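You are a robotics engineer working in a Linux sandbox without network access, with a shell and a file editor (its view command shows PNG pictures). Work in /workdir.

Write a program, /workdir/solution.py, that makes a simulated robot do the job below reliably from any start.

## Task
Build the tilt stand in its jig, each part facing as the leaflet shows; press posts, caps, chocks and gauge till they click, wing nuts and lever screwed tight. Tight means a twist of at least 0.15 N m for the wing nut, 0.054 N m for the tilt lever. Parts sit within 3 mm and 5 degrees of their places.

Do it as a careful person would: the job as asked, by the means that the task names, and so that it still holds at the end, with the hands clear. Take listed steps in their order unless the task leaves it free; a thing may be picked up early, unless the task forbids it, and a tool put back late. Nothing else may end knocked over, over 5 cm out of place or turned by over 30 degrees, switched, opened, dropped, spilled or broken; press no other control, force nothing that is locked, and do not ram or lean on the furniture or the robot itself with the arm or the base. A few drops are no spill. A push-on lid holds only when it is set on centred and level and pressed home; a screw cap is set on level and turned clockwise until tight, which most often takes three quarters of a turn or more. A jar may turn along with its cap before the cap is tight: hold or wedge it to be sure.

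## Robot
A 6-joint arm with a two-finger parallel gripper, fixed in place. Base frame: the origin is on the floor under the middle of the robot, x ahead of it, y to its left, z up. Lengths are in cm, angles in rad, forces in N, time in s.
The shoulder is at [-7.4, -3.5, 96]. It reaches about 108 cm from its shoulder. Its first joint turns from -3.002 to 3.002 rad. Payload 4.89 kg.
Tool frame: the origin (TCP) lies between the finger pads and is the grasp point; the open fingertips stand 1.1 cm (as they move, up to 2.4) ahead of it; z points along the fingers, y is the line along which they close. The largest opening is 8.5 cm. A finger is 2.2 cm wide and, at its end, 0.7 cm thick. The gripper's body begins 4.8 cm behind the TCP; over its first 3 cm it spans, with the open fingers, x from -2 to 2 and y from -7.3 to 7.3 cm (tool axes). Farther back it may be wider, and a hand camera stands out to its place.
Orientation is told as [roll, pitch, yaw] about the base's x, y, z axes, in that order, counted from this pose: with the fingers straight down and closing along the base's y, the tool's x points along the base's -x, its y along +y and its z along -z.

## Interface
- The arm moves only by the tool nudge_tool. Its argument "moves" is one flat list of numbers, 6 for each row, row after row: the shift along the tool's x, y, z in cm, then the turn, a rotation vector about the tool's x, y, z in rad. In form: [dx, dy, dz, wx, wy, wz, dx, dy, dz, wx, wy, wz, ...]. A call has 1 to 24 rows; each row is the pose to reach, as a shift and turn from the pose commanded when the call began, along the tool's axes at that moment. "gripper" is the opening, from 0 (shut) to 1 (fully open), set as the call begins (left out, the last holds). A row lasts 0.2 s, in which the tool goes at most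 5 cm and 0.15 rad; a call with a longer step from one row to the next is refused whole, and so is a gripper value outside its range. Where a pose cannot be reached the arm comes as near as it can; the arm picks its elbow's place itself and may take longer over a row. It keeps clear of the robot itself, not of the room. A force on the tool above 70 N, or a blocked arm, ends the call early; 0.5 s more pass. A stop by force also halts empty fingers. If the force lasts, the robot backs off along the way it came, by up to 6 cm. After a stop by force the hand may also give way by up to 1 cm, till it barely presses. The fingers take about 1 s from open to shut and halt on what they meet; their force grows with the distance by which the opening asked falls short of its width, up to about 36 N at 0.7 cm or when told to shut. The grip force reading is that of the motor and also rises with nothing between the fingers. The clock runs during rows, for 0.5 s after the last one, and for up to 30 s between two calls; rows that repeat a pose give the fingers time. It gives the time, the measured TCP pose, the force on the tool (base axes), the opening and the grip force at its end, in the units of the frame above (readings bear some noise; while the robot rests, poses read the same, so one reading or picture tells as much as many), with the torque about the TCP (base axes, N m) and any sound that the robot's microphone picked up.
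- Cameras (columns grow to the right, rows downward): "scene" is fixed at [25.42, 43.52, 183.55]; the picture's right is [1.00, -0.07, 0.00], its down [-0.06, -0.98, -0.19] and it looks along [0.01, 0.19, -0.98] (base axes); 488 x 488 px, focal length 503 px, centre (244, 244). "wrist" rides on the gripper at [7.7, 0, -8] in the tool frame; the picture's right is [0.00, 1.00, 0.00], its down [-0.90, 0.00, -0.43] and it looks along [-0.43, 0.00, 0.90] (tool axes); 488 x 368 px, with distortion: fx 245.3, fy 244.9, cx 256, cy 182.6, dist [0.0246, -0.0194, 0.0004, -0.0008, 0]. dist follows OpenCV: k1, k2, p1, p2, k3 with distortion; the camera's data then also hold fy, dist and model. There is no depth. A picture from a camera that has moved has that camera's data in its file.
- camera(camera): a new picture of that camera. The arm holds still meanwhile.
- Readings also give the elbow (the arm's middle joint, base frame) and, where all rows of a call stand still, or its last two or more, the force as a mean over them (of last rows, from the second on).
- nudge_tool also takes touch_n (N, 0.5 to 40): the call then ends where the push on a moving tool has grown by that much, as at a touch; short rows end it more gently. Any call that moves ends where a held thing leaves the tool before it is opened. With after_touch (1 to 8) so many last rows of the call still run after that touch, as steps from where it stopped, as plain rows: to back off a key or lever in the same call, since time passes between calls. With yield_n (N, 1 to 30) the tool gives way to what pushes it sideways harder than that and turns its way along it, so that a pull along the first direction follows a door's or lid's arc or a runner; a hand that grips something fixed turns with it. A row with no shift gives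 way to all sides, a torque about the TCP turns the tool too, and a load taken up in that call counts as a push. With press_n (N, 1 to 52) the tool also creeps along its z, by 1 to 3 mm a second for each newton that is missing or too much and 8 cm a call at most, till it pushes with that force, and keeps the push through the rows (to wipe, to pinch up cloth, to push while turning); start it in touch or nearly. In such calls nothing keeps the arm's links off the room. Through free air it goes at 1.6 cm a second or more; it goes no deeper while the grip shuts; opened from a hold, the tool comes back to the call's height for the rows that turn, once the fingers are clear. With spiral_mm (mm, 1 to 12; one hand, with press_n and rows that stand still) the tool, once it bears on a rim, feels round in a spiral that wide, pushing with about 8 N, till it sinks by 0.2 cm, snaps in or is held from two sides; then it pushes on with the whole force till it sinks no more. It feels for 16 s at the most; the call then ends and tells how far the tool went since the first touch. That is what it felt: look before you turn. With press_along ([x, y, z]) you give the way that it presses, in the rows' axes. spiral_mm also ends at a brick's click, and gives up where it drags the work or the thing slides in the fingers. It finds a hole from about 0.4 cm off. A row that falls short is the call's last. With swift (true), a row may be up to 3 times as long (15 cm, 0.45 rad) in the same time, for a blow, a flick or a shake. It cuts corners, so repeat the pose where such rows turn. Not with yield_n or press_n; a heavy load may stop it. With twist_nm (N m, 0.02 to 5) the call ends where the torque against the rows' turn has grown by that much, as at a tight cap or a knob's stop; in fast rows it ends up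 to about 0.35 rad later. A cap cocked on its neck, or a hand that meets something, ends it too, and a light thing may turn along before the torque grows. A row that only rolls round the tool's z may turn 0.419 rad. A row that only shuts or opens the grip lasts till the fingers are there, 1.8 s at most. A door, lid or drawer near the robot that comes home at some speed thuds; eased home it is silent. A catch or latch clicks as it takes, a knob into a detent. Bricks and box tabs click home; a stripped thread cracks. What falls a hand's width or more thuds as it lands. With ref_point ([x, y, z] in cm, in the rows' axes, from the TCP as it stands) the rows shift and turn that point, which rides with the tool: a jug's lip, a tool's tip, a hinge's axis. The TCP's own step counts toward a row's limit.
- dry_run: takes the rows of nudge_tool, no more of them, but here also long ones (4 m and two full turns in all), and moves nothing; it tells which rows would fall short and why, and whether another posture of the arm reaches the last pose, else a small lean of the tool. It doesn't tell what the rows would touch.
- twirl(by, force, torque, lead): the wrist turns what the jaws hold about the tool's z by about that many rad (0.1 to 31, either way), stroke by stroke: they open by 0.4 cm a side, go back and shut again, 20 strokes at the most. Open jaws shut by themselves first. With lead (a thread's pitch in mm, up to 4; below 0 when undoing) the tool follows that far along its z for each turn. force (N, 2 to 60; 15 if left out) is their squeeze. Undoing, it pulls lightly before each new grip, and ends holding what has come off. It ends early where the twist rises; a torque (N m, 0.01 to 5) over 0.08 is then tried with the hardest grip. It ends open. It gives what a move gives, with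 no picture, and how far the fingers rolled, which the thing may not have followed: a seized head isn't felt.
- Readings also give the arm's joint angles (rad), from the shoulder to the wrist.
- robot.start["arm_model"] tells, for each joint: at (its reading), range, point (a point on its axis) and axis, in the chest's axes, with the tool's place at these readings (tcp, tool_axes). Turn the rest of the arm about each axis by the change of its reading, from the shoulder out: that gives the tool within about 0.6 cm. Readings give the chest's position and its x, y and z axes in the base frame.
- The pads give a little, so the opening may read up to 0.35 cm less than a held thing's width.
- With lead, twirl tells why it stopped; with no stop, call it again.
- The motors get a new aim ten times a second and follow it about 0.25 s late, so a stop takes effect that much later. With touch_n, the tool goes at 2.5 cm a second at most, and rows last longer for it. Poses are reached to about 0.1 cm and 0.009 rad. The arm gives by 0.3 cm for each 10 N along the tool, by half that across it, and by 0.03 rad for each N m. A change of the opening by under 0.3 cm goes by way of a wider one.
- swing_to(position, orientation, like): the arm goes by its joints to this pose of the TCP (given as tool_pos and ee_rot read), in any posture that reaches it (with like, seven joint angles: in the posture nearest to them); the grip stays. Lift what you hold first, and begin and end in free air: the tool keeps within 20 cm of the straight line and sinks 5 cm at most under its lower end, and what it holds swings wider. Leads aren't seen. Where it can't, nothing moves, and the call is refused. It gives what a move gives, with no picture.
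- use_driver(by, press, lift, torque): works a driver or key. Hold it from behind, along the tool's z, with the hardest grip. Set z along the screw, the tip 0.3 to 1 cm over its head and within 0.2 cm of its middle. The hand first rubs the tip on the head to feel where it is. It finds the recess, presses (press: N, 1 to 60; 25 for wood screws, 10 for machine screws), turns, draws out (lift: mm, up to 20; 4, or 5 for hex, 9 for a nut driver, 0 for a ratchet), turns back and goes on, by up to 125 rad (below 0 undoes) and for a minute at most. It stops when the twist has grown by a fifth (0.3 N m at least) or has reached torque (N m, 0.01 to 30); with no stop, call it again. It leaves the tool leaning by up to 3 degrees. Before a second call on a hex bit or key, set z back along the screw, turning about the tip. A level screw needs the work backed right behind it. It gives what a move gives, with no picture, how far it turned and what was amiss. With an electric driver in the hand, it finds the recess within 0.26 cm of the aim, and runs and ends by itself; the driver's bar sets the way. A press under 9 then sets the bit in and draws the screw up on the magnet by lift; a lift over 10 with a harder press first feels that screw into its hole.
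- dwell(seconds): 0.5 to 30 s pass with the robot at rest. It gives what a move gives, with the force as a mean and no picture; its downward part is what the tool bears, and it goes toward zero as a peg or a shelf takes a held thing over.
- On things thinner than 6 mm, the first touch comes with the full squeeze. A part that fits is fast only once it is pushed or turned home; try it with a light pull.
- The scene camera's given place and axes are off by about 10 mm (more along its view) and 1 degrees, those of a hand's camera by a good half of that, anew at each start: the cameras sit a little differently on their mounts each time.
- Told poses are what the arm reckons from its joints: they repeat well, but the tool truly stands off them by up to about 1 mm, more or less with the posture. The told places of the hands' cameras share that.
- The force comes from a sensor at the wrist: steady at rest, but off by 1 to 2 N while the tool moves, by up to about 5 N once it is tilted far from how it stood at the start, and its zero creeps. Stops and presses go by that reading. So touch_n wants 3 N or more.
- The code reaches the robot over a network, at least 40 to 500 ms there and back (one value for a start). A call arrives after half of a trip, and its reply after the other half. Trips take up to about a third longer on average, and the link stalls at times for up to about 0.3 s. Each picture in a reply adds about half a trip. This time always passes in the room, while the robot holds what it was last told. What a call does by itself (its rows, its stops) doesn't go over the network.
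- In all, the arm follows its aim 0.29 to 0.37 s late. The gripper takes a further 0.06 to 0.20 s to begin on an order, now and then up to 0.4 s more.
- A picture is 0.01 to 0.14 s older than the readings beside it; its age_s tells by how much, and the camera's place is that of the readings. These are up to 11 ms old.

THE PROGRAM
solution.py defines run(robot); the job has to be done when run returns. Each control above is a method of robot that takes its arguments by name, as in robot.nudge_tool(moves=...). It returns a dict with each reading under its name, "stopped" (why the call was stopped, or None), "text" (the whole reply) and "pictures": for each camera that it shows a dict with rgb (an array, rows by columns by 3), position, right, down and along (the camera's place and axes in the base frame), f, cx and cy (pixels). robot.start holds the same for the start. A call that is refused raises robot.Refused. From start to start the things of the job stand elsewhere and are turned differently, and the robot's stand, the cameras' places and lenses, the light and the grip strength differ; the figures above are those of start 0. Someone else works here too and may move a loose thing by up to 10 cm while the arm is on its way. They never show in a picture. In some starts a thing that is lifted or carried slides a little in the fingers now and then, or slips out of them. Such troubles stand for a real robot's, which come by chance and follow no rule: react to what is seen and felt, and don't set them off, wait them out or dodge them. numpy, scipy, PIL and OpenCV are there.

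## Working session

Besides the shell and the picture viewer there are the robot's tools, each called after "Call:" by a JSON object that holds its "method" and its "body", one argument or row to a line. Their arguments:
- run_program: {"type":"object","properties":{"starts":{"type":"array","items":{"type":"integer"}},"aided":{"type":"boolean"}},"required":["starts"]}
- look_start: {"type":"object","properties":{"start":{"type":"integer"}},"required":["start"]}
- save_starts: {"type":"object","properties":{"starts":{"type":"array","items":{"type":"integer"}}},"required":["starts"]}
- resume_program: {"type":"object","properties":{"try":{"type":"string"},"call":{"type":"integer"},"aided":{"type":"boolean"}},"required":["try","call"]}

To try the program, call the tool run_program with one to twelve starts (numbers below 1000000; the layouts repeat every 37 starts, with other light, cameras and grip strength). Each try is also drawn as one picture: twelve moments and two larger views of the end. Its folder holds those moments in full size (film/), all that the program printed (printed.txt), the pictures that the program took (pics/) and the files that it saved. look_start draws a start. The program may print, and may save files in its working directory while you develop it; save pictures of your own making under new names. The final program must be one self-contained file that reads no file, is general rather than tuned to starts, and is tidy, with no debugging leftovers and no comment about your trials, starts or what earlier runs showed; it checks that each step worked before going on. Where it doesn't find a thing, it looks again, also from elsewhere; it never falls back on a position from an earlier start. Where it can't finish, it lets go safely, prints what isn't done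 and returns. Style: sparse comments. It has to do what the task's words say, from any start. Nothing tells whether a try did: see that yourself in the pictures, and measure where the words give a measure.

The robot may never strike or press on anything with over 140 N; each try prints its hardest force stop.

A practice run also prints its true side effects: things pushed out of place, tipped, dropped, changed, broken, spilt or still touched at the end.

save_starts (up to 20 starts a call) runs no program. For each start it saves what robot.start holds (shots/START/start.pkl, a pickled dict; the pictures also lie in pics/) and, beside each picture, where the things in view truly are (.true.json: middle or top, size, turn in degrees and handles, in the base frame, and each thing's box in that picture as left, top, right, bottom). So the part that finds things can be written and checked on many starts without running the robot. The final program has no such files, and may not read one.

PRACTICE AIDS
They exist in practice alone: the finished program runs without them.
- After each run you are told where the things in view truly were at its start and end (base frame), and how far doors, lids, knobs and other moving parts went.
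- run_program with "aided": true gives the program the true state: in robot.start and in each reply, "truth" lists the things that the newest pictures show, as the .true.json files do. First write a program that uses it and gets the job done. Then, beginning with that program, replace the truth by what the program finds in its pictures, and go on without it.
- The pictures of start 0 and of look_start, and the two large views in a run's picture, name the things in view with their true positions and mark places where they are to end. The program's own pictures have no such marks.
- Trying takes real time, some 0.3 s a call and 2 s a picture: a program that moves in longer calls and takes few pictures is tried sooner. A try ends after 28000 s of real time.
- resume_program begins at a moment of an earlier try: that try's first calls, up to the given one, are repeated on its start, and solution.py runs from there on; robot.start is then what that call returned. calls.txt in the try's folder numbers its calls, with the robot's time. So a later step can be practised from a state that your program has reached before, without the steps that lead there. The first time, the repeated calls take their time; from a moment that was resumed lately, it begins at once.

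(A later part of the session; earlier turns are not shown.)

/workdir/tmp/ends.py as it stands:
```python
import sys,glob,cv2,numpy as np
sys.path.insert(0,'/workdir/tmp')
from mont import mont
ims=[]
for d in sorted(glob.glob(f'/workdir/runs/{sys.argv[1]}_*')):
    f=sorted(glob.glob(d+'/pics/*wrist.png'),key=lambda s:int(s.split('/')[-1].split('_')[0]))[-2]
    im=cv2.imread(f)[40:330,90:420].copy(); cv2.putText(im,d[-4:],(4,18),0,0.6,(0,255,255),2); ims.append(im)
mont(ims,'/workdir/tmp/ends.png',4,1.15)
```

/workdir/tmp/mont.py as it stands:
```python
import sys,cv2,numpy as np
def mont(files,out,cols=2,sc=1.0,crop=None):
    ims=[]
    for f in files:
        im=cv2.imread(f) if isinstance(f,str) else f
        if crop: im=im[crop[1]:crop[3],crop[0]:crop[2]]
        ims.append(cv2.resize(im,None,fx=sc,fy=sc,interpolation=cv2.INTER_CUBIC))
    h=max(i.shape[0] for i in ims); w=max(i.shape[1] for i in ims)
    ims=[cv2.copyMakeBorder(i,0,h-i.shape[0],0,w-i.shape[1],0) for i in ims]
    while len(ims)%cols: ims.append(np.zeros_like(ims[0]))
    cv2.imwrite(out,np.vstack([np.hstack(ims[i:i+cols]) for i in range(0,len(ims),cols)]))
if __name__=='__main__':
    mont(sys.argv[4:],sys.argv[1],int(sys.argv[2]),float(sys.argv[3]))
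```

Call:
{"method": "run_program", "body": {
  "starts": [1060,1061,1062,1063,1064,1065,1066,1067,1068,1069,1070,1071],
  "aided": false
}}

```text
start 1060: the program ran to its end; ended at 962 s after 540 calls; force stops 0; side effects: none; picture: runs/045_start1060/film.png
truly, at the start (base frame, cm): bearing upright middle [24.2, 45.7, 78.9], turned -19.0 degrees; thick washer middle [13.2, 46.5, 76.8], turned 0.0 degrees; bearing upright middle [9.9, 73.1, 78.9], turned -120.0 degrees; thick washer middle [13.2, 52.7, 76.8], turned 0.0 degrees; tilt platform middle [60.3, 65.4, 78.0], turned 0.0 degrees; wing nut middle [30.0, 41.3, 74.9], turned -91.0 degrees; rest post middle [55.0, 47.5, 78.5], turned 0.0 degrees; wing nut middle [2.9, 47.1, 74.9], turned 85.0 degrees; rest post middle [60.0, 47.5, 78.5], turned 0.0 degrees; bearing cap middle [38.2, 70.4, 76.5], turned -115.0 degrees; wheel chock middle [5.7, 51.9, 76.6], turned -94.0 degrees; bearing cap middle [22.8, 58.6, 76.5], turned -139.0 degrees; wheel chock middle [8.9, 45.2, 76.6], turned -94.0 degrees; angle gauge middle [-0.6, 58.3, 75.5], turned 67.0 degrees; tilt lever middle [61.5, 43.8, 79.2], turned 95.0 degrees
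truly, at the end (base frame, cm): bearing upright middle [30.2, 58.1, 79.8], turned 0.0 degrees; thick washer middle [47.8, 61.7, 77.6], turned -96.0 degrees; bearing upright middle [47.8, 58.1, 79.8], turned 0.0 degrees; thick washer middle [30.2, 61.7, 77.6], turned 22.0 degrees; tilt platform middle [39.8, 54.9, 82.5], turned 0.0 degrees; wing nut middle [30.2, 61.7, 78.7], turned -177.0 degrees; wing nut middle [47.8, 61.7, 78.7], turned 170.0 degrees; bearing cap middle [47.8, 56.5, 83.0], turned -180.0 degrees; wheel chock middle [44.3, 54.5, 83.5], turned 0.0 degrees; bearing cap middle [30.2, 56.5, 83.0], turned 180.0 degrees; wheel chock middle [33.7, 54.5, 83.5], turned 179.0 degrees; angle gauge middle [39.0, 49.3, 84.1], turned 0.0 degrees; tilt lever middle [49.8, 56.5, 85.8], turned 116.0 degrees; stand base middle [39.0, 56.5, 77.3], turned 0.0 degrees; blue project board middle [39.0, 59.0, 75.8], turned 0.0 degrees; tilt stand leaflet middle [51.7, 88.2, 87.3], turned -2.0 degrees
The tilt stand is built.
Clicks: 7. Twists: left wing nut 0.48 N m, right wing nut 0.44 N m, lever 0.23 N m

start 1061: the program ran to its end; ended at 899 s after 526 calls; force stops 0; side effects: none; picture: runs/045_start1061/film.png
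truly, at the start (base frame, cm): bearing upright middle [67.6, 47.4, 78.9], turned -160.0 degrees; thick washer middle [35.1, 44.8, 76.8], turned -45.0 degrees; bearing upright middle [37.7, 63.0, 77.1], turned 137.0 degrees; thick washer middle [39.5, 49.1, 76.8], turned -45.0 degrees; tilt platform middle [81.8, 24.8, 78.0], turned -45.0 degrees; wing nut middle [60.3, 52.0, 76.7], turned -159.0 degrees; rest post middle [65.4, 15.9, 78.5], turned -45.0 degrees; wing nut middle [42.1, 59.1, 76.7], turned -117.0 degrees; rest post middle [68.9, 12.4, 78.5], turned -45.0 degrees; bearing cap middle [56.4, 65.9, 74.7], turned 25.0 degrees; wheel chock middle [37.5, 38.0, 76.6], turned 47.0 degrees; bearing cap middle [44.3, 32.6, 76.5], turned 145.0 degrees; wheel chock middle [47.2, 41.2, 76.6], turned -176.0 degrees; angle gauge middle [25.3, 51.2, 75.5], turned -138.0 degrees; tilt lever middle [48.4, 28.1, 79.2], turned -22.0 degrees; stand base middle [60.5, 33.6, 77.3], turned -45.0 degrees
truly, at the end (base frame, cm): bearing upright middle [55.4, 40.9, 79.8], turned -45.0 degrees; thick washer middle [70.4, 31.0, 77.6], turned -40.0 degrees; bearing upright middle [67.8, 28.5, 79.8], turned -45.0 degrees; thick washer middle [58.0, 43.5, 77.6], turned -40.0 degrees; tilt platform middle [59.9, 31.8, 82.5], turned -45.0 degrees; wing nut middle [58.0, 43.5, 78.7], turned 158.0 degrees; wing nut middle [70.4, 31.0, 78.7], turned -35.0 degrees; bearing cap middle [66.7, 27.3, 83.0], turned -45.0 degrees; wheel chock middle [62.8, 28.4, 83.5], turned 135.0 degrees; bearing cap middle [54.3, 39.8, 83.0], turned 135.0 degrees; wheel chock middle [55.4, 35.9, 83.5], turned 135.0 degrees; angle gauge middle [55.4, 28.5, 84.1], turned -45.0 degrees; tilt lever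 middle [68.0, 25.9, 85.8], turned -50.0 degrees; stand base middle [60.5, 33.6, 77.3], turned -45.0 degrees; blue project board middle [62.2, 35.3, 75.8], turned -45.0 degrees; tilt stand leaflet middle [85.5, 52.2, 87.3], turned -42.0 degrees
The tilt stand is built.
Clicks: 7. Twists: left wing nut 0.40 N m, right wing nut 0.43 N m, lever 0.28 N m

start 1062: the program ran to its end; ended at 1090 s after 627 calls; force stops 0; side effects: none; picture: runs/045_start1062/film.png
truly, at the start (base frame, cm): bearing upright middle [0.1, 57.1, 78.0], turned 109.0 degrees; thick washer middle [13.2, 56.5, 76.8], turned 0.0 degrees; bearing upright middle [8.8, 79.7, 78.9], turned 164.0 degrees; thick washer middle [13.2, 62.7, 76.8], turned 0.0 degrees; tilt platform middle [60.3, 75.4, 78.0], turned 0.0 degrees; wing nut middle [28.0, 54.1, 76.7], turned -24.0 degrees; rest post middle [55.0, 57.5, 78.5], turned 0.0 degrees; wing nut middle [1.4, 69.3, 74.9], turned 145.0 degrees; rest post middle [60.0, 57.5, 78.5], turned 0.0 degrees; bearing cap middle [28.2, 77.3, 76.5], turned 41.0 degrees; wheel chock middle [46.8, 77.9, 76.6], turned -158.0 degrees; bearing cap middle [1.0, 75.7, 74.7], turned 160.0 degrees; wheel chock middle [35.1, 80.5, 76.6], turned 176.0 degrees; angle gauge middle [19.1, 79.1, 77.3], turned 61.0 degrees; tilt lever middle [51.3, 51.1, 77.4], turned -144.0 degrees; stand base middle [39.0, 66.5, 77.3], turned 0.0 degrees
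truly, at the end (base frame, cm): bearing upright middle [47.9, 68.1, 79.8], turned 0.0 degrees; thick washer middle [47.9, 71.7, 77.6], turned -83.0 degrees; bearing upright middle [30.3, 68.1, 79.8], turned 0.0 degrees; thick washer middle [30.3, 71.7, 77.6], turned -53.0 degrees; tilt platform middle [40.0, 64.9, 82.5], turned 0.0 degrees; wing nut middle [30.3, 71.7, 78.7], turned -174.0 degrees; wing nut middle [47.9, 71.7, 78.7], turned -5.0 degrees; bearing cap middle [30.3, 66.5, 83.0], turned -179.0 degrees; wheel chock middle [44.5, 64.5, 83.5], turned 0.0 degrees; bearing cap middle [47.9, 66.5, 83.0], turned 179.0 degrees; wheel chock middle [33.9, 64.5, 83.5], turned 0.0 degrees; angle gauge middle [39.2, 59.3, 84.1], turned 0.0 degrees; tilt lever middle [49.9, 66.5, 85.8], turned -26.0 degrees; stand base middle [39.1, 66.5, 77.3], turned 0.0 degrees; blue project board middle [39.0, 69.0, 75.8], turned 0.0 degrees; tilt stand leaflet middle [38.1, 96.8, 87.3], turned -1.0 degrees
The tilt stand is built.
Clicks: 7. Twists: left wing nut 0.45 N m, right wing nut 0.42 N m, lever 0.33 N m

start 1063: the program ran to its end; ended at 1070 s after 568 calls; force stops 0; side effects: none; picture: runs/045_start1063/film.png
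truly, at the start (base frame, cm): bearing upright middle [48.7, 48.8, 78.9], turned 51.0 degrees; thick washer middle [42.2, 30.6, 76.8], turned -45.0 degrees; bearing upright middle [69.6, 40.4, 78.9], turned -143.0 degrees; thick washer middle [46.6, 35.0, 76.8], turned -45.0 degrees; tilt platform middle [88.9, 10.7, 78.0], turned -45.0 degrees; wing nut middle [43.0, 21.5, 74.9], turned 2.0 degrees; rest post middle [72.5, 1.8, 78.5], turned -45.0 degrees; wing nut middle [46.6, 43.8, 76.7], turned -106.0 degrees; rest post middle [76.0, -1.8, 78.5], turned -45.0 degrees; bearing cap middle [58.3, 48.6, 76.5], turned -67.0 degrees; wheel chock middle [78.6, 25.2, 76.6], turned 150.0 degrees; bearing cap middle [52.6, 12.6, 74.7], turned -92.0 degrees; wheel chock middle [36.8, 42.4, 74.8], turned 166.0 degrees; angle gauge middle [56.0, 44.1, 77.3], turned 133.0 degrees; tilt lever middle [58.7, 10.5, 79.2], turned -78.0 degrees
truly, at the end (base frame, cm): bearing upright middle [74.9, 14.4, 79.8], turned -45.0 degrees; thick washer middle [77.5, 16.9, 77.6], turned 6.0 degrees; bearing upright middle [62.4, 26.8, 79.8], turned -45.0 degrees; thick washer middle [65.0, 29.4, 77.6], turned -172.0 degrees; tilt platform middle [66.9, 17.8, 82.5], turned -45.0 degrees; wing nut middle [77.4, 16.9, 78.7], turned 107.0 degrees; wing nut middle [65.0, 29.4, 78.7], turned 143.0 degrees; bearing cap middle [61.3, 25.7, 83.0], turned 135.0 degrees; wheel chock middle [62.3, 21.9, 83.5], turned -45.0 degrees; bearing cap middle [73.7, 13.2, 83.0], turned -46.0 degrees; wheel chock middle [69.8, 14.3, 83.5], turned -45.0 degrees; angle gauge middle [62.4, 14.4, 84.1], turned -45.0 degrees; tilt lever middle [75.0, 11.9, 85.8], turned -152.0 degrees; stand base middle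 [67.5, 19.5, 77.3], turned -45.0 degrees; blue project board middle [69.3, 21.2, 75.8], turned -45.0 degrees; tilt stand leaflet middle [91.4, 42.7, 87.3], turned -37.0 degrees
The tilt stand is built.
Clicks: 7. Twists: left wing nut 0.44 N m, right wing nut 0.43 N m, lever 0.17 N m

start 1064: the program ran to its end; ended at 1004 s after 574 calls; force stops 0; side effects: none; picture: runs/045_start1064/film.png
truly, at the start (base frame, cm): bearing upright middle [60.8, 16.4, 78.9], turned 74.0 degrees; thick washer middle [38.7, 41.2, 76.8], turned -45.0 degrees; bearing upright middle [27.1, 49.8, 77.1], turned -35.0 degrees; thick washer middle [43.1, 45.6, 76.8], turned -45.0 degrees; tilt platform middle [85.3, 21.3, 78.0], turned -45.0 degrees; wing nut middle [59.0, 46.8, 76.7], turned -145.0 degrees; rest post middle [68.9, 12.4, 78.5], turned -45.0 degrees; wing nut middle [50.1, 47.4, 76.7], turned -111.0 degrees; rest post middle [72.5, 8.8, 78.5], turned -45.0 degrees; bearing cap middle [49.7, 36.8, 76.5], turned 91.0 degrees; wheel chock middle [40.4, 58.2, 74.8], turned -151.0 degrees; bearing cap middle [64.5, 46.4, 76.5], turned -33.0 degrees; wheel chock middle [61.2, 66.2, 74.8], turned -136.0 degrees; angle gauge middle [44.1, 61.2, 75.5], turned -166.0 degrees; tilt lever middle [73.8, 18.5, 79.2], turned 137.0 degrees
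truly, at the end (base frame, cm): bearing upright middle [58.9, 37.4, 79.8], turned -45.0 degrees; thick washer middle [73.9, 27.5, 77.6], turned -8.0 degrees; bearing upright middle [71.3, 24.9, 79.8], turned -45.0 degrees; thick washer middle [61.4, 39.9, 77.6], turned -142.0 degrees; tilt platform middle [63.5, 28.3, 82.5], turned -45.0 degrees; wing nut middle [61.5, 39.9, 78.7], turned -30.0 degrees; wing nut middle [73.9, 27.5, 78.7], turned 141.0 degrees; bearing cap middle [57.8, 36.2, 83.0], turned 135.0 degrees; wheel chock middle [58.9, 32.3, 83.5], turned -45.0 degrees; bearing cap middle [70.2, 23.8, 83.0], turned 135.0 degrees; wheel chock middle [66.4, 24.8, 83.5], turned 134.0 degrees; angle gauge middle [58.9, 24.9, 84.1], turned -46.0 degrees; tilt lever middle [71.6, 22.4, 85.8], turned -177.0 degrees; stand base middle [64.0, 30.0, 77.3], turned -45.0 degrees; blue project board middle [65.8, 31.8, 75.8], turned -45.0 degrees; tilt stand leaflet middle [86.9, 52.8, 87.3], turned -53.0 degrees
The tilt stand is built.
Clicks: 7. Twists: left wing nut 0.43 N m, right wing nut 0.44 N m, lever 0.21 N m

start 1065: the program ran to its end; ended at 896 s after 533 calls; force stops 0; side effects: none; picture: runs/045_start1065/film.png
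truly, at the start (base frame, cm): bearing upright middle [28.1, 57.2, 77.1], turned 77.0 degrees; thick washer middle [38.7, 48.3, 76.8], turned -45.0 degrees; bearing upright middle [43.9, 72.3, 74.8], turned -39.0 degrees; thick washer middle [43.1, 52.7, 76.8], turned -45.0 degrees; tilt platform middle [86.4, 25.5, 78.0], turned -35.0 degrees; wing nut middle [48.4, 35.1, 76.7], turned -30.0 degrees; rest post middle [68.9, 19.4, 78.5], turned -45.0 degrees; wing nut middle [48.3, 54.9, 76.7], turned 137.0 degrees; rest post middle [72.5, 15.9, 78.5], turned -45.0 degrees; bearing cap middle [59.8, 56.2, 76.5], turned -165.0 degrees; wheel chock middle [75.8, 48.1, 76.6], turned -32.0 degrees; bearing cap middle [78.4, 40.9, 76.5], turned 148.0 degrees; wheel chock middle [37.8, 64.6, 74.8], turned -38.0 degrees; angle gauge middle [55.0, 69.7, 77.3], turned -148.0 degrees; tilt lever middle [76.9, 2.1, 77.4], turned 35.0 degrees; stand base middle [64.0, 37.1, 77.3], turned -45.0 degrees
truly, at the end (base frame, cm): bearing upright middle [58.9, 44.5, 79.8], turned -45.0 degrees; thick washer middle [73.9, 34.6, 77.6], turned -16.0 degrees; bearing upright middle [71.4, 32.0, 79.8], turned -45.0 degrees; thick washer middle [61.5, 47.1, 77.6], turned -16.0 degrees; tilt platform middle [63.4, 35.5, 82.5], turned -45.0 degrees; wing nut middle [73.9, 34.5, 78.7], turned -33.0 degrees; wing nut middle [61.5, 47.0, 78.7], turned 157.0 degrees; bearing cap middle [57.8, 43.4, 83.0], turned -45.0 degrees; wheel chock middle [58.8, 39.5, 83.5], turned -46.0 degrees; bearing cap middle [70.2, 30.9, 83.0], turned 135.0 degrees; wheel chock middle [66.3, 32.0, 83.5], turned -45.0 degrees; angle gauge middle [58.9, 32.1, 84.1], turned -45.0 degrees; tilt lever middle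 [71.5, 29.6, 85.8], turned -27.0 degrees; stand base middle [64.0, 37.1, 77.3], turned -45.0 degrees; blue project board middle [65.8, 38.9, 75.8], turned -45.0 degrees; tilt stand leaflet middle [90.6, 54.2, 87.3], turned -41.0 degrees
The tilt stand is built.
Clicks: 7. Twists: left wing nut 0.40 N m, right wing nut 0.40 N m, lever 0.24 N m

start 1066: the program ran to its end; ended at 1026 s after 547 calls; force stops 0; side effects: none; picture: runs/045_start1066/film.png
truly, at the start (base frame, cm): bearing upright middle [39.2, 48.2, 78.9], turned -111.0 degrees; thick washer middle [13.2, 51.5, 76.8], turned 0.0 degrees; bearing upright middle [7.4, 74.3, 78.9], turned 79.0 degrees; tilt platform middle [60.3, 70.4, 78.0], turned 0.0 degrees; wing nut middle [5.2, 60.5, 76.7], turned 118.0 degrees; rest post middle [55.0, 52.5, 78.5], turned 0.0 degrees; wing nut middle [10.0, 81.3, 75.1], turned -60.0 degrees; rest post middle [60.0, 52.5, 78.5], turned 0.0 degrees; bearing cap middle [12.8, 62.7, 76.5], turned 143.0 degrees; wheel chock middle [35.6, 77.4, 76.6], turned 89.0 degrees; bearing cap middle [24.9, 73.2, 76.5], turned -42.0 degrees; wheel chock middle [43.5, 75.0, 76.6], turned -59.0 degrees; angle gauge middle [23.8, 49.0, 77.3], turned -175.0 degrees; tilt lever middle [71.6, 49.7, 79.2], turned -18.0 degrees; stand base middle [39.0, 61.5, 77.3], turned 0.0 degrees; blue project board middle [39.0, 64.0, 75.8], turned 0.0 degrees
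truly, at the end (base frame, cm): bearing upright middle [30.3, 63.1, 79.8], turned 0.0 degrees; thick washer middle [47.9, 66.6, 77.6], turned -54.0 degrees; bearing upright middle [47.8, 63.1, 79.8], turned 0.0 degrees; thick washer middle [30.2, 66.7, 77.6], turned 127.0 degrees; tilt platform middle [39.9, 59.9, 82.5], turned 0.0 degrees; wing nut middle [30.3, 66.7, 78.7], turned -173.0 degrees; wing nut middle [47.9, 66.7, 78.7], turned -6.0 degrees; rest post middle [43.5, 56.3, 79.4], turned -63.0 degrees; bearing cap middle [47.8, 61.5, 83.0], turned 180.0 degrees; wheel chock middle [33.8, 59.5, 83.5], turned 0.0 degrees; bearing cap middle [30.3, 61.5, 83.0], turned 0.0 degrees; wheel chock middle [44.4, 59.5, 83.5], turned 0.0 degrees; angle gauge middle [39.1, 54.3, 84.1], turned 0.0 degrees; tilt lever middle [49.8, 61.4, 85.8], turned 22.0 degrees; stand base middle [39.1, 61.5, 77.3], turned 0.0 degrees; blue project board middle [39.0, 64.0, 75.8], turned 0.0 degrees
The tilt stand is built.
Clicks: 7. Twists: left wing nut 0.46 N m, right wing nut 0.46 N m, lever 0.31 N m

start 1067: the program ran to its end; ended at 1187 s after 721 calls; force stops 0; side effects: none; picture: runs/045_start1067/film.png
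truly, at the start (base frame, cm): bearing upright middle [25.8, 65.7, 78.9], turned 2.0 degrees; thick washer middle [13.2, 56.5, 76.8], turned 0.0 degrees; bearing upright middle [13.7, 71.7, 78.9], turned 6.0 degrees; thick washer middle [13.2, 62.7, 76.8], turned 0.0 degrees; tilt platform middle [60.3, 75.4, 78.0], turned 0.0 degrees; wing nut middle [5.7, 68.3, 76.7], turned 117.0 degrees; rest post middle [55.0, 57.5, 78.5], turned 0.0 degrees; wing nut middle [38.6, 51.8, 75.4], turned -94.0 degrees; rest post middle [60.0, 57.5, 78.5], turned 0.0 degrees; bearing cap middle [44.2, 77.7, 76.5], turned 21.0 degrees; wheel chock middle [1.1, 63.5, 74.8], turned -140.0 degrees; bearing cap middle [9.3, 55.2, 76.5], turned -45.0 degrees; wheel chock middle [10.9, 81.4, 76.6], turned -85.0 degrees; angle gauge middle [12.2, 87.1, 75.5], turned -13.0 degrees; tilt lever middle [71.1, 55.4, 79.2], turned -47.0 degrees
truly, at the end (base frame, cm): bearing upright middle [30.2, 68.1, 79.8], turned 0.0 degrees; thick washer middle [47.8, 71.7, 77.6], turned 36.0 degrees; bearing upright middle [47.8, 68.1, 79.8], turned 0.0 degrees; thick washer middle [30.2, 71.7, 77.6], turned -53.0 degrees; tilt platform middle [39.8, 64.9, 82.5], turned 0.0 degrees; wing nut middle [30.2, 71.7, 78.7], turned -176.0 degrees; wing nut middle [47.8, 71.6, 78.7], turned -23.0 degrees; bearing cap middle [30.2, 66.5, 83.0], turned 1.0 degrees; wheel chock middle [44.3, 64.5, 83.5], turned 180.0 degrees; bearing cap middle [47.8, 66.5, 83.0], turned 180.0 degrees; wheel chock middle [33.7, 64.6, 83.5], turned 179.0 degrees; angle gauge middle [38.9, 59.3, 84.1], turned 0.0 degrees; tilt lever middle [49.7, 66.4, 85.8], turned -125.0 degrees; stand base middle [39.0, 66.5, 77.3], turned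 0.0 degrees; blue project board middle [39.0, 69.0, 75.8], turned 0.0 degrees; tilt stand leaflet middle [46.1, 99.8, 87.3], turned 4.0 degrees
The tilt stand is built.
Clicks: 7. Twists: left wing nut 0.51 N m, right wing nut 0.50 N m, lever 0.37 N m

start 1068: the program ran to its end; ended at 1004 s after 568 calls; force stops 0; side effects: none; picture: runs/045_start1068/film.png
truly, at the start (base frame, cm): bearing upright middle [11.7, 87.0, 78.9], turned -171.0 degrees; thick washer middle [13.2, 61.5, 76.8], turned 0.0 degrees; bearing upright middle [18.5, 66.6, 78.9], turned 0.0 degrees; thick washer middle [13.2, 67.7, 76.8], turned 0.0 degrees; tilt platform middle [60.3, 80.4, 78.0], turned 0.0 degrees; wing nut middle [30.8, 56.7, 75.2], turned 125.0 degrees; rest post middle [55.0, 62.5, 78.5], turned 0.0 degrees; wing nut middle [9.1, 72.7, 76.7], turned -177.0 degrees; rest post middle [60.0, 62.5, 78.5], turned 0.0 degrees; bearing cap middle [4.9, 55.5, 74.7], turned 118.0 degrees; wheel chock middle [38.0, 58.9, 76.6], turned 92.0 degrees; bearing cap middle [34.2, 84.0, 76.5], turned 179.0 degrees; wheel chock middle [18.4, 74.9, 76.6], turned -135.0 degrees; angle gauge middle [2.6, 70.4, 75.5], turned -24.0 degrees; tilt lever middle [70.5, 58.2, 79.2], turned -65.0 degrees
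truly, at the end (base frame, cm): bearing upright middle [47.8, 73.1, 79.8], turned 0.0 degrees; thick washer middle [47.8, 76.7, 77.6], turned -53.0 degrees; bearing upright middle [30.2, 73.1, 79.8], turned 0.0 degrees; thick washer middle [30.2, 76.7, 77.6], turned 10.0 degrees; tilt platform middle [39.9, 69.9, 82.5], turned 0.0 degrees; wing nut middle [47.8, 76.7, 78.7], turned -1.0 degrees; wing nut middle [30.2, 76.7, 78.7], turned -172.0 degrees; bearing cap middle [47.8, 71.5, 83.0], turned 180.0 degrees; wheel chock middle [33.8, 69.5, 83.5], turned 0.0 degrees; bearing cap middle [30.2, 71.5, 83.0], turned 0.0 degrees; wheel chock middle [44.4, 69.5, 83.5], turned 180.0 degrees; angle gauge middle [39.0, 64.3, 84.1], turned 0.0 degrees; tilt lever middle [49.8, 71.5, 85.8], turned -125.0 degrees; stand base middle [39.0, 71.5, 77.3], turned 0.0 degrees; blue project board middle [39.0, 74.0, 75.8], turned 0.0 degrees; tilt stand leaflet middle [41.2, 105.3, 87.3], turned -5.0 degrees
The tilt stand is built.
Clicks: 7. Twists: left wing nut 0.43 N m, right wing nut 0.41 N m, lever 0.56 N m

start 1069: the program ran to its end; ended at 1003 s after 593 calls; force stops 0; side effects: none; picture: runs/045_start1069/film.png
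truly, at the start (base frame, cm): bearing upright middle [27.7, 47.8, 78.1], turned -126.0 degrees; bearing upright middle [46.7, 55.3, 78.9], turned 91.0 degrees; tilt platform middle [78.3, 14.2, 78.0], turned -45.0 degrees; wing nut middle [33.2, 28.9, 76.7], turned -7.0 degrees; rest post middle [61.9, 5.3, 78.5], turned -45.0 degrees; wing nut middle [36.1, 25.0, 76.7], turned -80.0 degrees; rest post middle [65.4, 1.8, 78.5], turned -45.0 degrees; bearing cap middle [45.0, 31.4, 76.5], turned -77.0 degrees; wheel chock middle [58.8, 36.8, 76.6], turned 141.0 degrees; bearing cap middle [66.0, 29.8, 76.5], turned 15.0 degrees; wheel chock middle [39.0, 19.5, 74.8], turned -152.0 degrees; angle gauge middle [22.1, 41.9, 75.0], turned -94.0 degrees; tilt lever middle [55.9, 8.2, 79.2], turned -110.0 degrees; stand base middle [56.9, 23.0, 77.3], turned -45.0 degrees; blue project board middle [58.7, 24.7, 75.8], turned -45.0 degrees; tilt stand leaflet middle [85.8, 40.4, 87.3], turned -36.0 degrees
truly, at the end (base frame, cm): bearing upright middle [64.3, 17.9, 79.8], turned -45.0 degrees; thick washer middle [66.8, 20.4, 77.6], turned -53.0 degrees; bearing upright middle [51.9, 30.3, 79.8], turned -46.0 degrees; thick washer middle [54.4, 32.9, 77.6], turned -81.0 degrees; tilt platform middle [56.3, 21.3, 82.5], turned -45.0 degrees; wing nut middle [66.8, 20.4, 78.7], turned -50.0 degrees; wing nut middle [54.4, 32.9, 78.7], turned -34.0 degrees; rest post middle [56.4, 16.1, 79.4], turned -57.0 degrees; bearing cap middle [50.7, 29.2, 83.0], turned -46.0 degrees; wheel chock middle [51.8, 25.4, 83.5], turned 135.0 degrees; bearing cap middle [63.1, 16.7, 83.0], turned -45.0 degrees; wheel chock middle [59.2, 17.8, 83.5], turned -45.0 degrees; angle gauge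 middle [51.8, 17.9, 84.1], turned -46.0 degrees; tilt lever middle [64.4, 15.4, 85.8], turned 177.0 degrees; stand base middle [56.9, 23.0, 77.3], turned -45.0 degrees; blue project board middle [58.7, 24.7, 75.8], turned -45.0 degrees
The tilt stand is built.
Clicks: 7. Twists: left wing nut 0.41 N m, right wing nut 0.45 N m, lever 0.18 N m

start 1070: the program ran to its end; ended at 951 s after 557 calls; force stops 0; side effects: none; picture: runs/045_start1070/film.png
truly, at the start (base frame, cm): bearing upright middle [69.2, 39.2, 78.9], turned -153.0 degrees; thick washer middle [35.1, 37.7, 76.8], turned -45.0 degrees; bearing upright middle [46.4, 61.5, 78.9], turned 30.0 degrees; thick washer middle [39.5, 42.1, 76.8], turned -45.0 degrees; tilt platform middle [81.8, 17.7, 78.0], turned -45.0 degrees; wing nut middle [54.1, 18.2, 76.7], turned 123.0 degrees; rest post middle [65.4, 8.8, 78.5], turned -45.0 degrees; wing nut middle [39.5, 26.5, 75.1], turned -166.0 degrees; rest post middle [68.9, 5.3, 78.5], turned -45.0 degrees; bearing cap middle [24.9, 40.9, 74.7], turned 21.0 degrees; wheel chock middle [52.0, 45.3, 76.6], turned 56.0 degrees; bearing cap middle [33.1, 49.5, 74.7], turned 142.0 degrees; wheel chock middle [29.7, 38.3, 76.6], turned 90.0 degrees; angle gauge middle [38.0, 57.3, 75.5], turned 134.0 degrees; tilt lever middle [79.6, -5.5, 77.4], turned -67.0 degrees; stand base middle [60.5, 26.5, 77.3], turned -45.0 degrees
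truly, at the end (base frame, cm): bearing upright middle [55.4, 33.9, 79.8], turned -45.0 degrees; thick washer middle [70.4, 24.0, 77.6], turned -12.0 degrees; bearing upright middle [67.8, 21.4, 79.8], turned -45.0 degrees; thick washer middle [57.9, 36.4, 77.6], turned 140.0 degrees; tilt platform middle [59.9, 24.8, 82.5], turned -45.0 degrees; wing nut middle [57.9, 36.4, 78.7], turned 147.0 degrees; wing nut middle [70.3, 23.9, 78.7], turned 133.0 degrees; bearing cap middle [54.3, 32.7, 83.0], turned 135.0 degrees; wheel chock middle [55.3, 28.9, 83.5], turned -45.0 degrees; bearing cap middle [66.7, 20.3, 83.0], turned 135.0 degrees; wheel chock middle [62.7, 21.4, 83.5], turned 135.0 degrees; angle gauge middle [55.3, 21.5, 84.1], turned -45.0 degrees; tilt lever middle [68.0, 18.9, 85.8], turned -162.0 degrees; stand base middle [60.4, 26.5, 77.3], turned -45.0 degrees; blue project board middle [62.2, 28.3, 75.8], turned -45.0 degrees; tilt stand leaflet middle [74.0, 58.0, 87.3], turned -42.0 degrees
The tilt stand is built.
Clicks: 7. Twists: left wing nut 0.48 N m, right wing nut 0.46 N m, lever 0.30 N m

start 1071: the program ran to its end; ended at 963 s after 573 calls; force stops 0; side effects: none; picture: runs/045_start1071/film.png
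truly, at the start (base frame, cm): bearing upright middle [13.5, 51.6, 78.9], turned 0.0 degrees; thick washer middle [3.2, 46.5, 76.8], turned 0.0 degrees; bearing upright middle [-10.0, 53.3, 78.0], turned 95.0 degrees; thick washer middle [3.2, 52.7, 76.8], turned 0.0 degrees; tilt platform middle [50.3, 65.4, 78.0], turned 0.0 degrees; wing nut middle [4.6, 55.7, 76.7], turned 7.0 degrees; rest post middle [45.0, 47.5, 78.5], turned 0.0 degrees; wing nut middle [-6.1, 58.6, 74.9], turned 83.0 degrees; rest post middle [50.0, 47.5, 78.5], turned 0.0 degrees; bearing cap middle [18.4, 71.7, 76.5], turned -11.0 degrees; wheel chock middle [23.1, 71.5, 76.6], turned -166.0 degrees; bearing cap middle [-2.5, 71.0, 76.5], turned 121.0 degrees; wheel chock middle [19.0, 41.2, 74.8], turned 64.0 degrees; angle gauge middle [4.9, 78.2, 75.5], turned 70.0 degrees; tilt lever middle [47.8, 40.5, 77.4], turned 0.0 degrees; stand base middle [29.0, 56.5, 77.3], turned 0.0 degrees
truly, at the end (base frame, cm): bearing upright middle [20.2, 58.1, 79.8], turned 0.0 degrees; thick washer middle [37.8, 61.7, 77.6], turned -25.0 degrees; bearing upright middle [37.8, 58.1, 79.8], turned 0.0 degrees; thick washer middle [20.2, 61.8, 77.6], turned 172.0 degrees; tilt platform middle [29.8, 54.9, 82.5], turned 0.0 degrees; wing nut middle [20.2, 61.7, 78.7], turned 17.0 degrees; wing nut middle [37.8, 61.7, 78.7], turned -5.0 degrees; bearing cap middle [20.2, 56.5, 83.0], turned -1.0 degrees; wheel chock middle [23.7, 54.5, 83.5], turned 0.0 degrees; bearing cap middle [37.8, 56.5, 83.0], turned 0.0 degrees; wheel chock middle [34.3, 54.5, 83.5], turned 0.0 degrees; angle gauge middle [29.0, 49.3, 84.1], turned 0.0 degrees; tilt lever middle [39.7, 56.5, 85.8], turned 28.0 degrees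; stand base middle [29.0, 56.5, 77.3], turned 0.0 degrees; blue project board middle [29.0, 59.0, 75.8], turned 0.0 degrees; tilt stand leaflet middle [39.4, 89.4, 87.3], turned 3.0 degrees
The tilt stand is built.
Clicks: 7. Twists: left wing nut 0.40 N m, right wing nut 0.44 N m, lever 0.52 N m
```

```bash
cd /workdir; python3 tmp/ends.py 04[45]; python3 - <<'E'
import cv2
im=cv2.imread('/workdir/tmp/ends.png'); cv2.imwrite('/workdir/tmp/ends.png',cv2.resize(im,None,fx=0.7,fy=0.7,interpolation=cv2.INTER_AREA))
E
md5sum solution.py runs/04[345]_*/solution.py | cut -c1-32 | sort | uniq -c; cat runs/04[345]_*/printed.txt | grep -c "stand is built"; cat runs/04[345]_*/printed.txt | grep Clicks | python3 -c "
import sys,re,numpy as np
A=np.array([[float(x) for x in re.findall(r'\d+\.?\d*',l)] for l in sys.stdin]); print(len(A),A.min(0),A.max(0))"; head -20 solution.py; tail -8 solution.py
```

```text
     37 f6221603090e57256278e5d018b8d120
36
36 [7.   0.4  0.4  0.14] [7.   0.51 0.5  0.56]
"""Builds the tilt stand: finds the parts with the cameras, sets them upright and fits them in the leaflet's order.

Lengths are in cm. Poses are 4 x 4 matrices. The jig frame lies on the board under the middle of the
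stand's base, x to the right and y towards the leaflet.
"""
import collections
import contextlib
import functools
import itertools

import cv2
import numpy as np
from scipy import ndimage, sparse
from scipy.spatial import ConvexHull
from scipy.spatial.transform import Rotation

PI = np.pi
EX, EY, EZ = np.eye(3)
DOWN = np.diag([-1.0, 1.0, -1.0])

            print(f'Clicks: {self.arm.clicks}. Twists:', ', '.join(f'{s.name} {s.twist:.2f} N m' for s in self.slots if s.twist))
        except Exception as reason:
            print(f'Stopped: {reason}. Not done:', ', '.join(slot.name for slot in self.slots if slot.part is None))
        self.clear_off()


def run(robot):
    Job(robot).run()
```

View /workdir/tmp/ends.png

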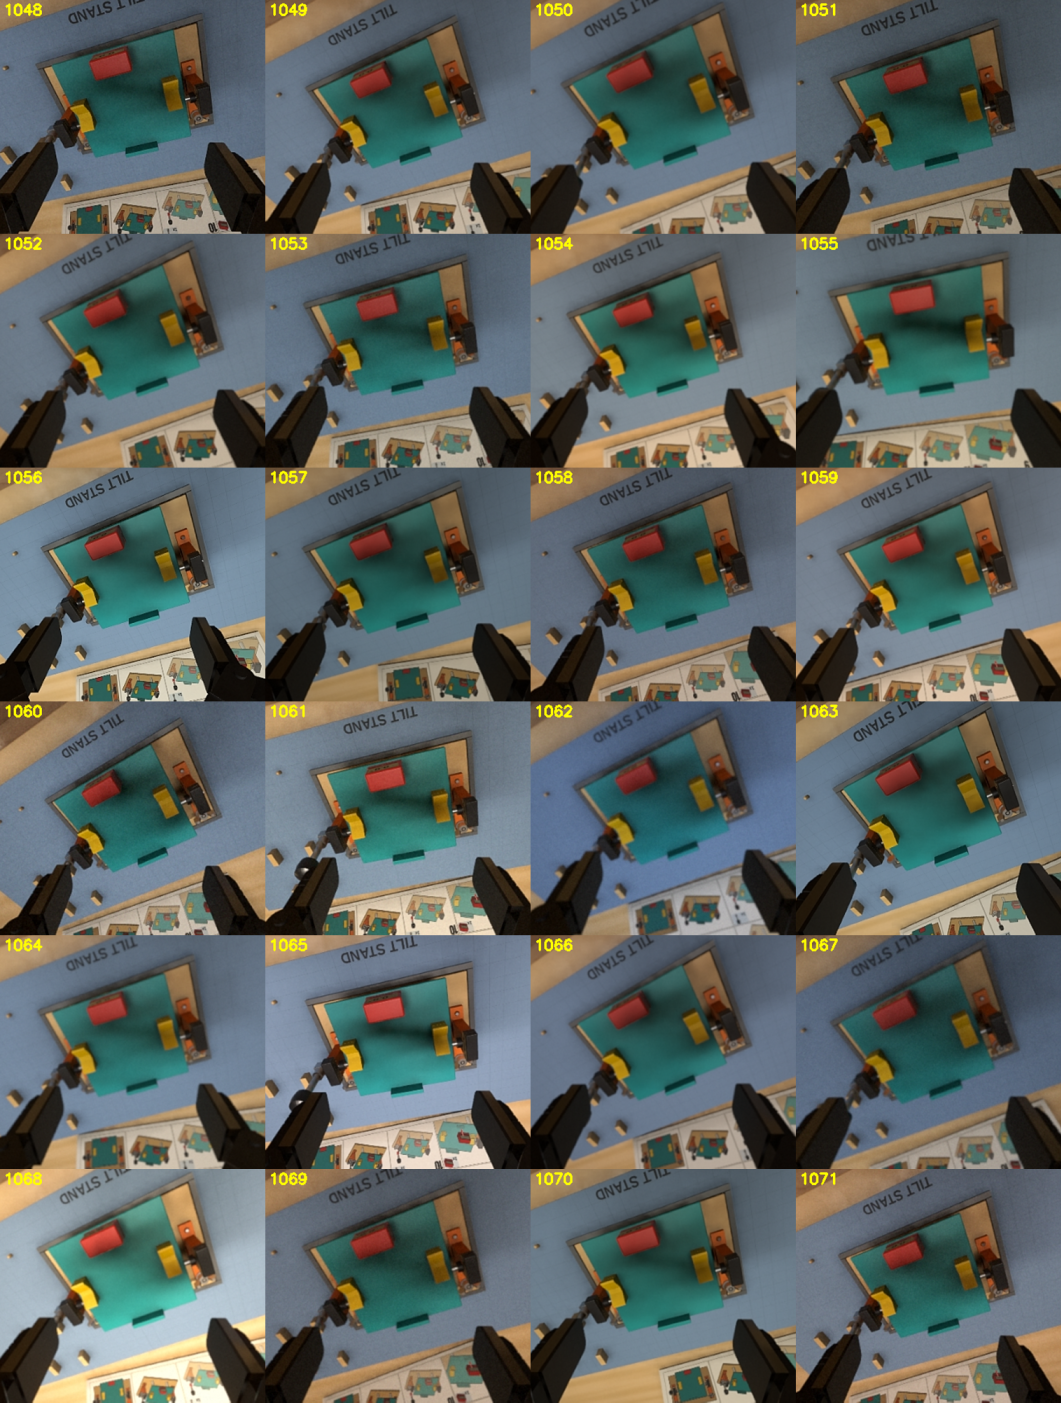

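View /workdir/runs/045_start1067/film.png

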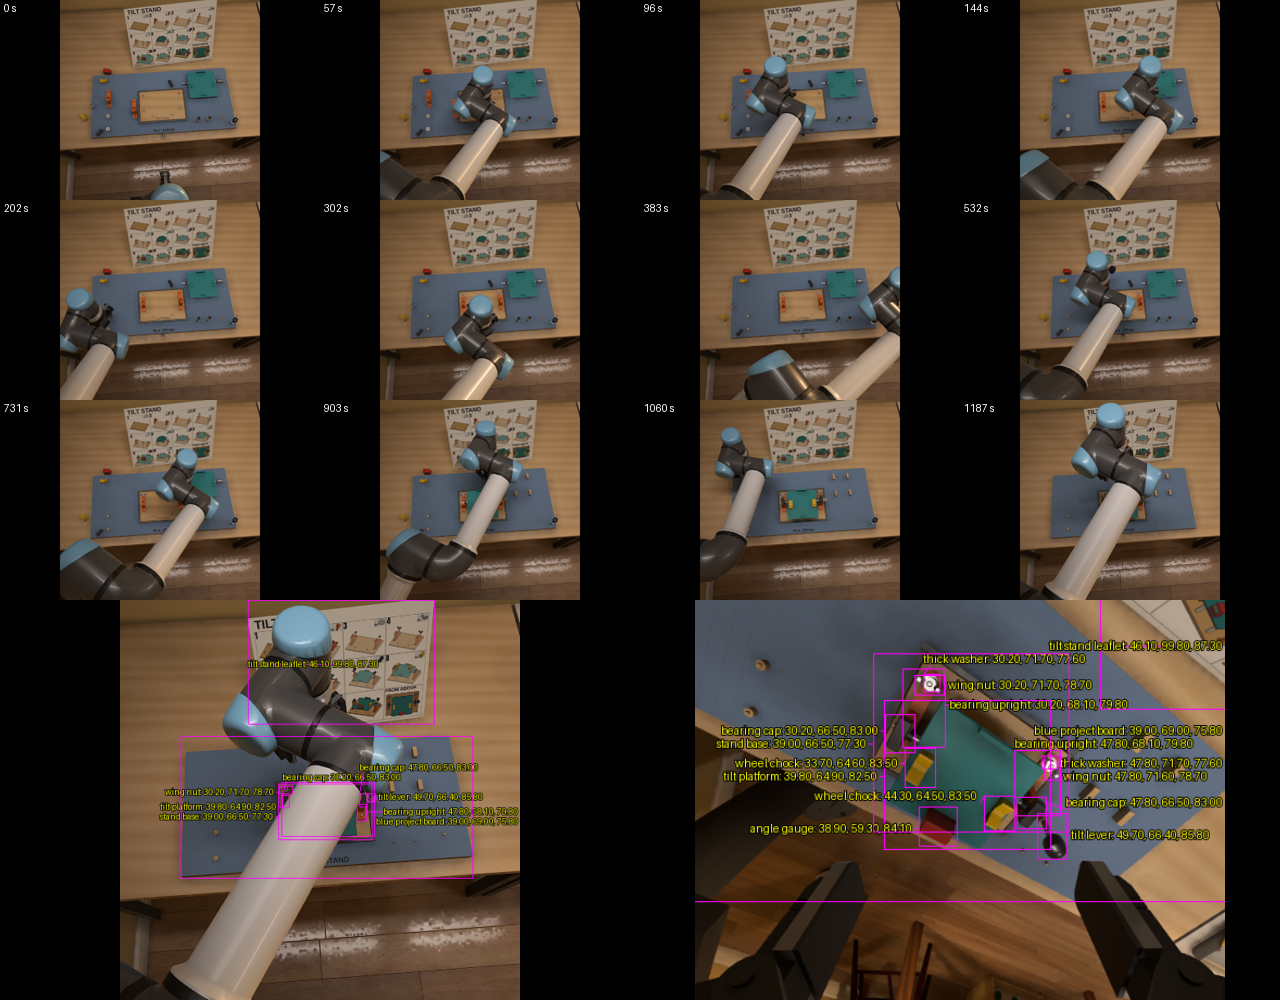

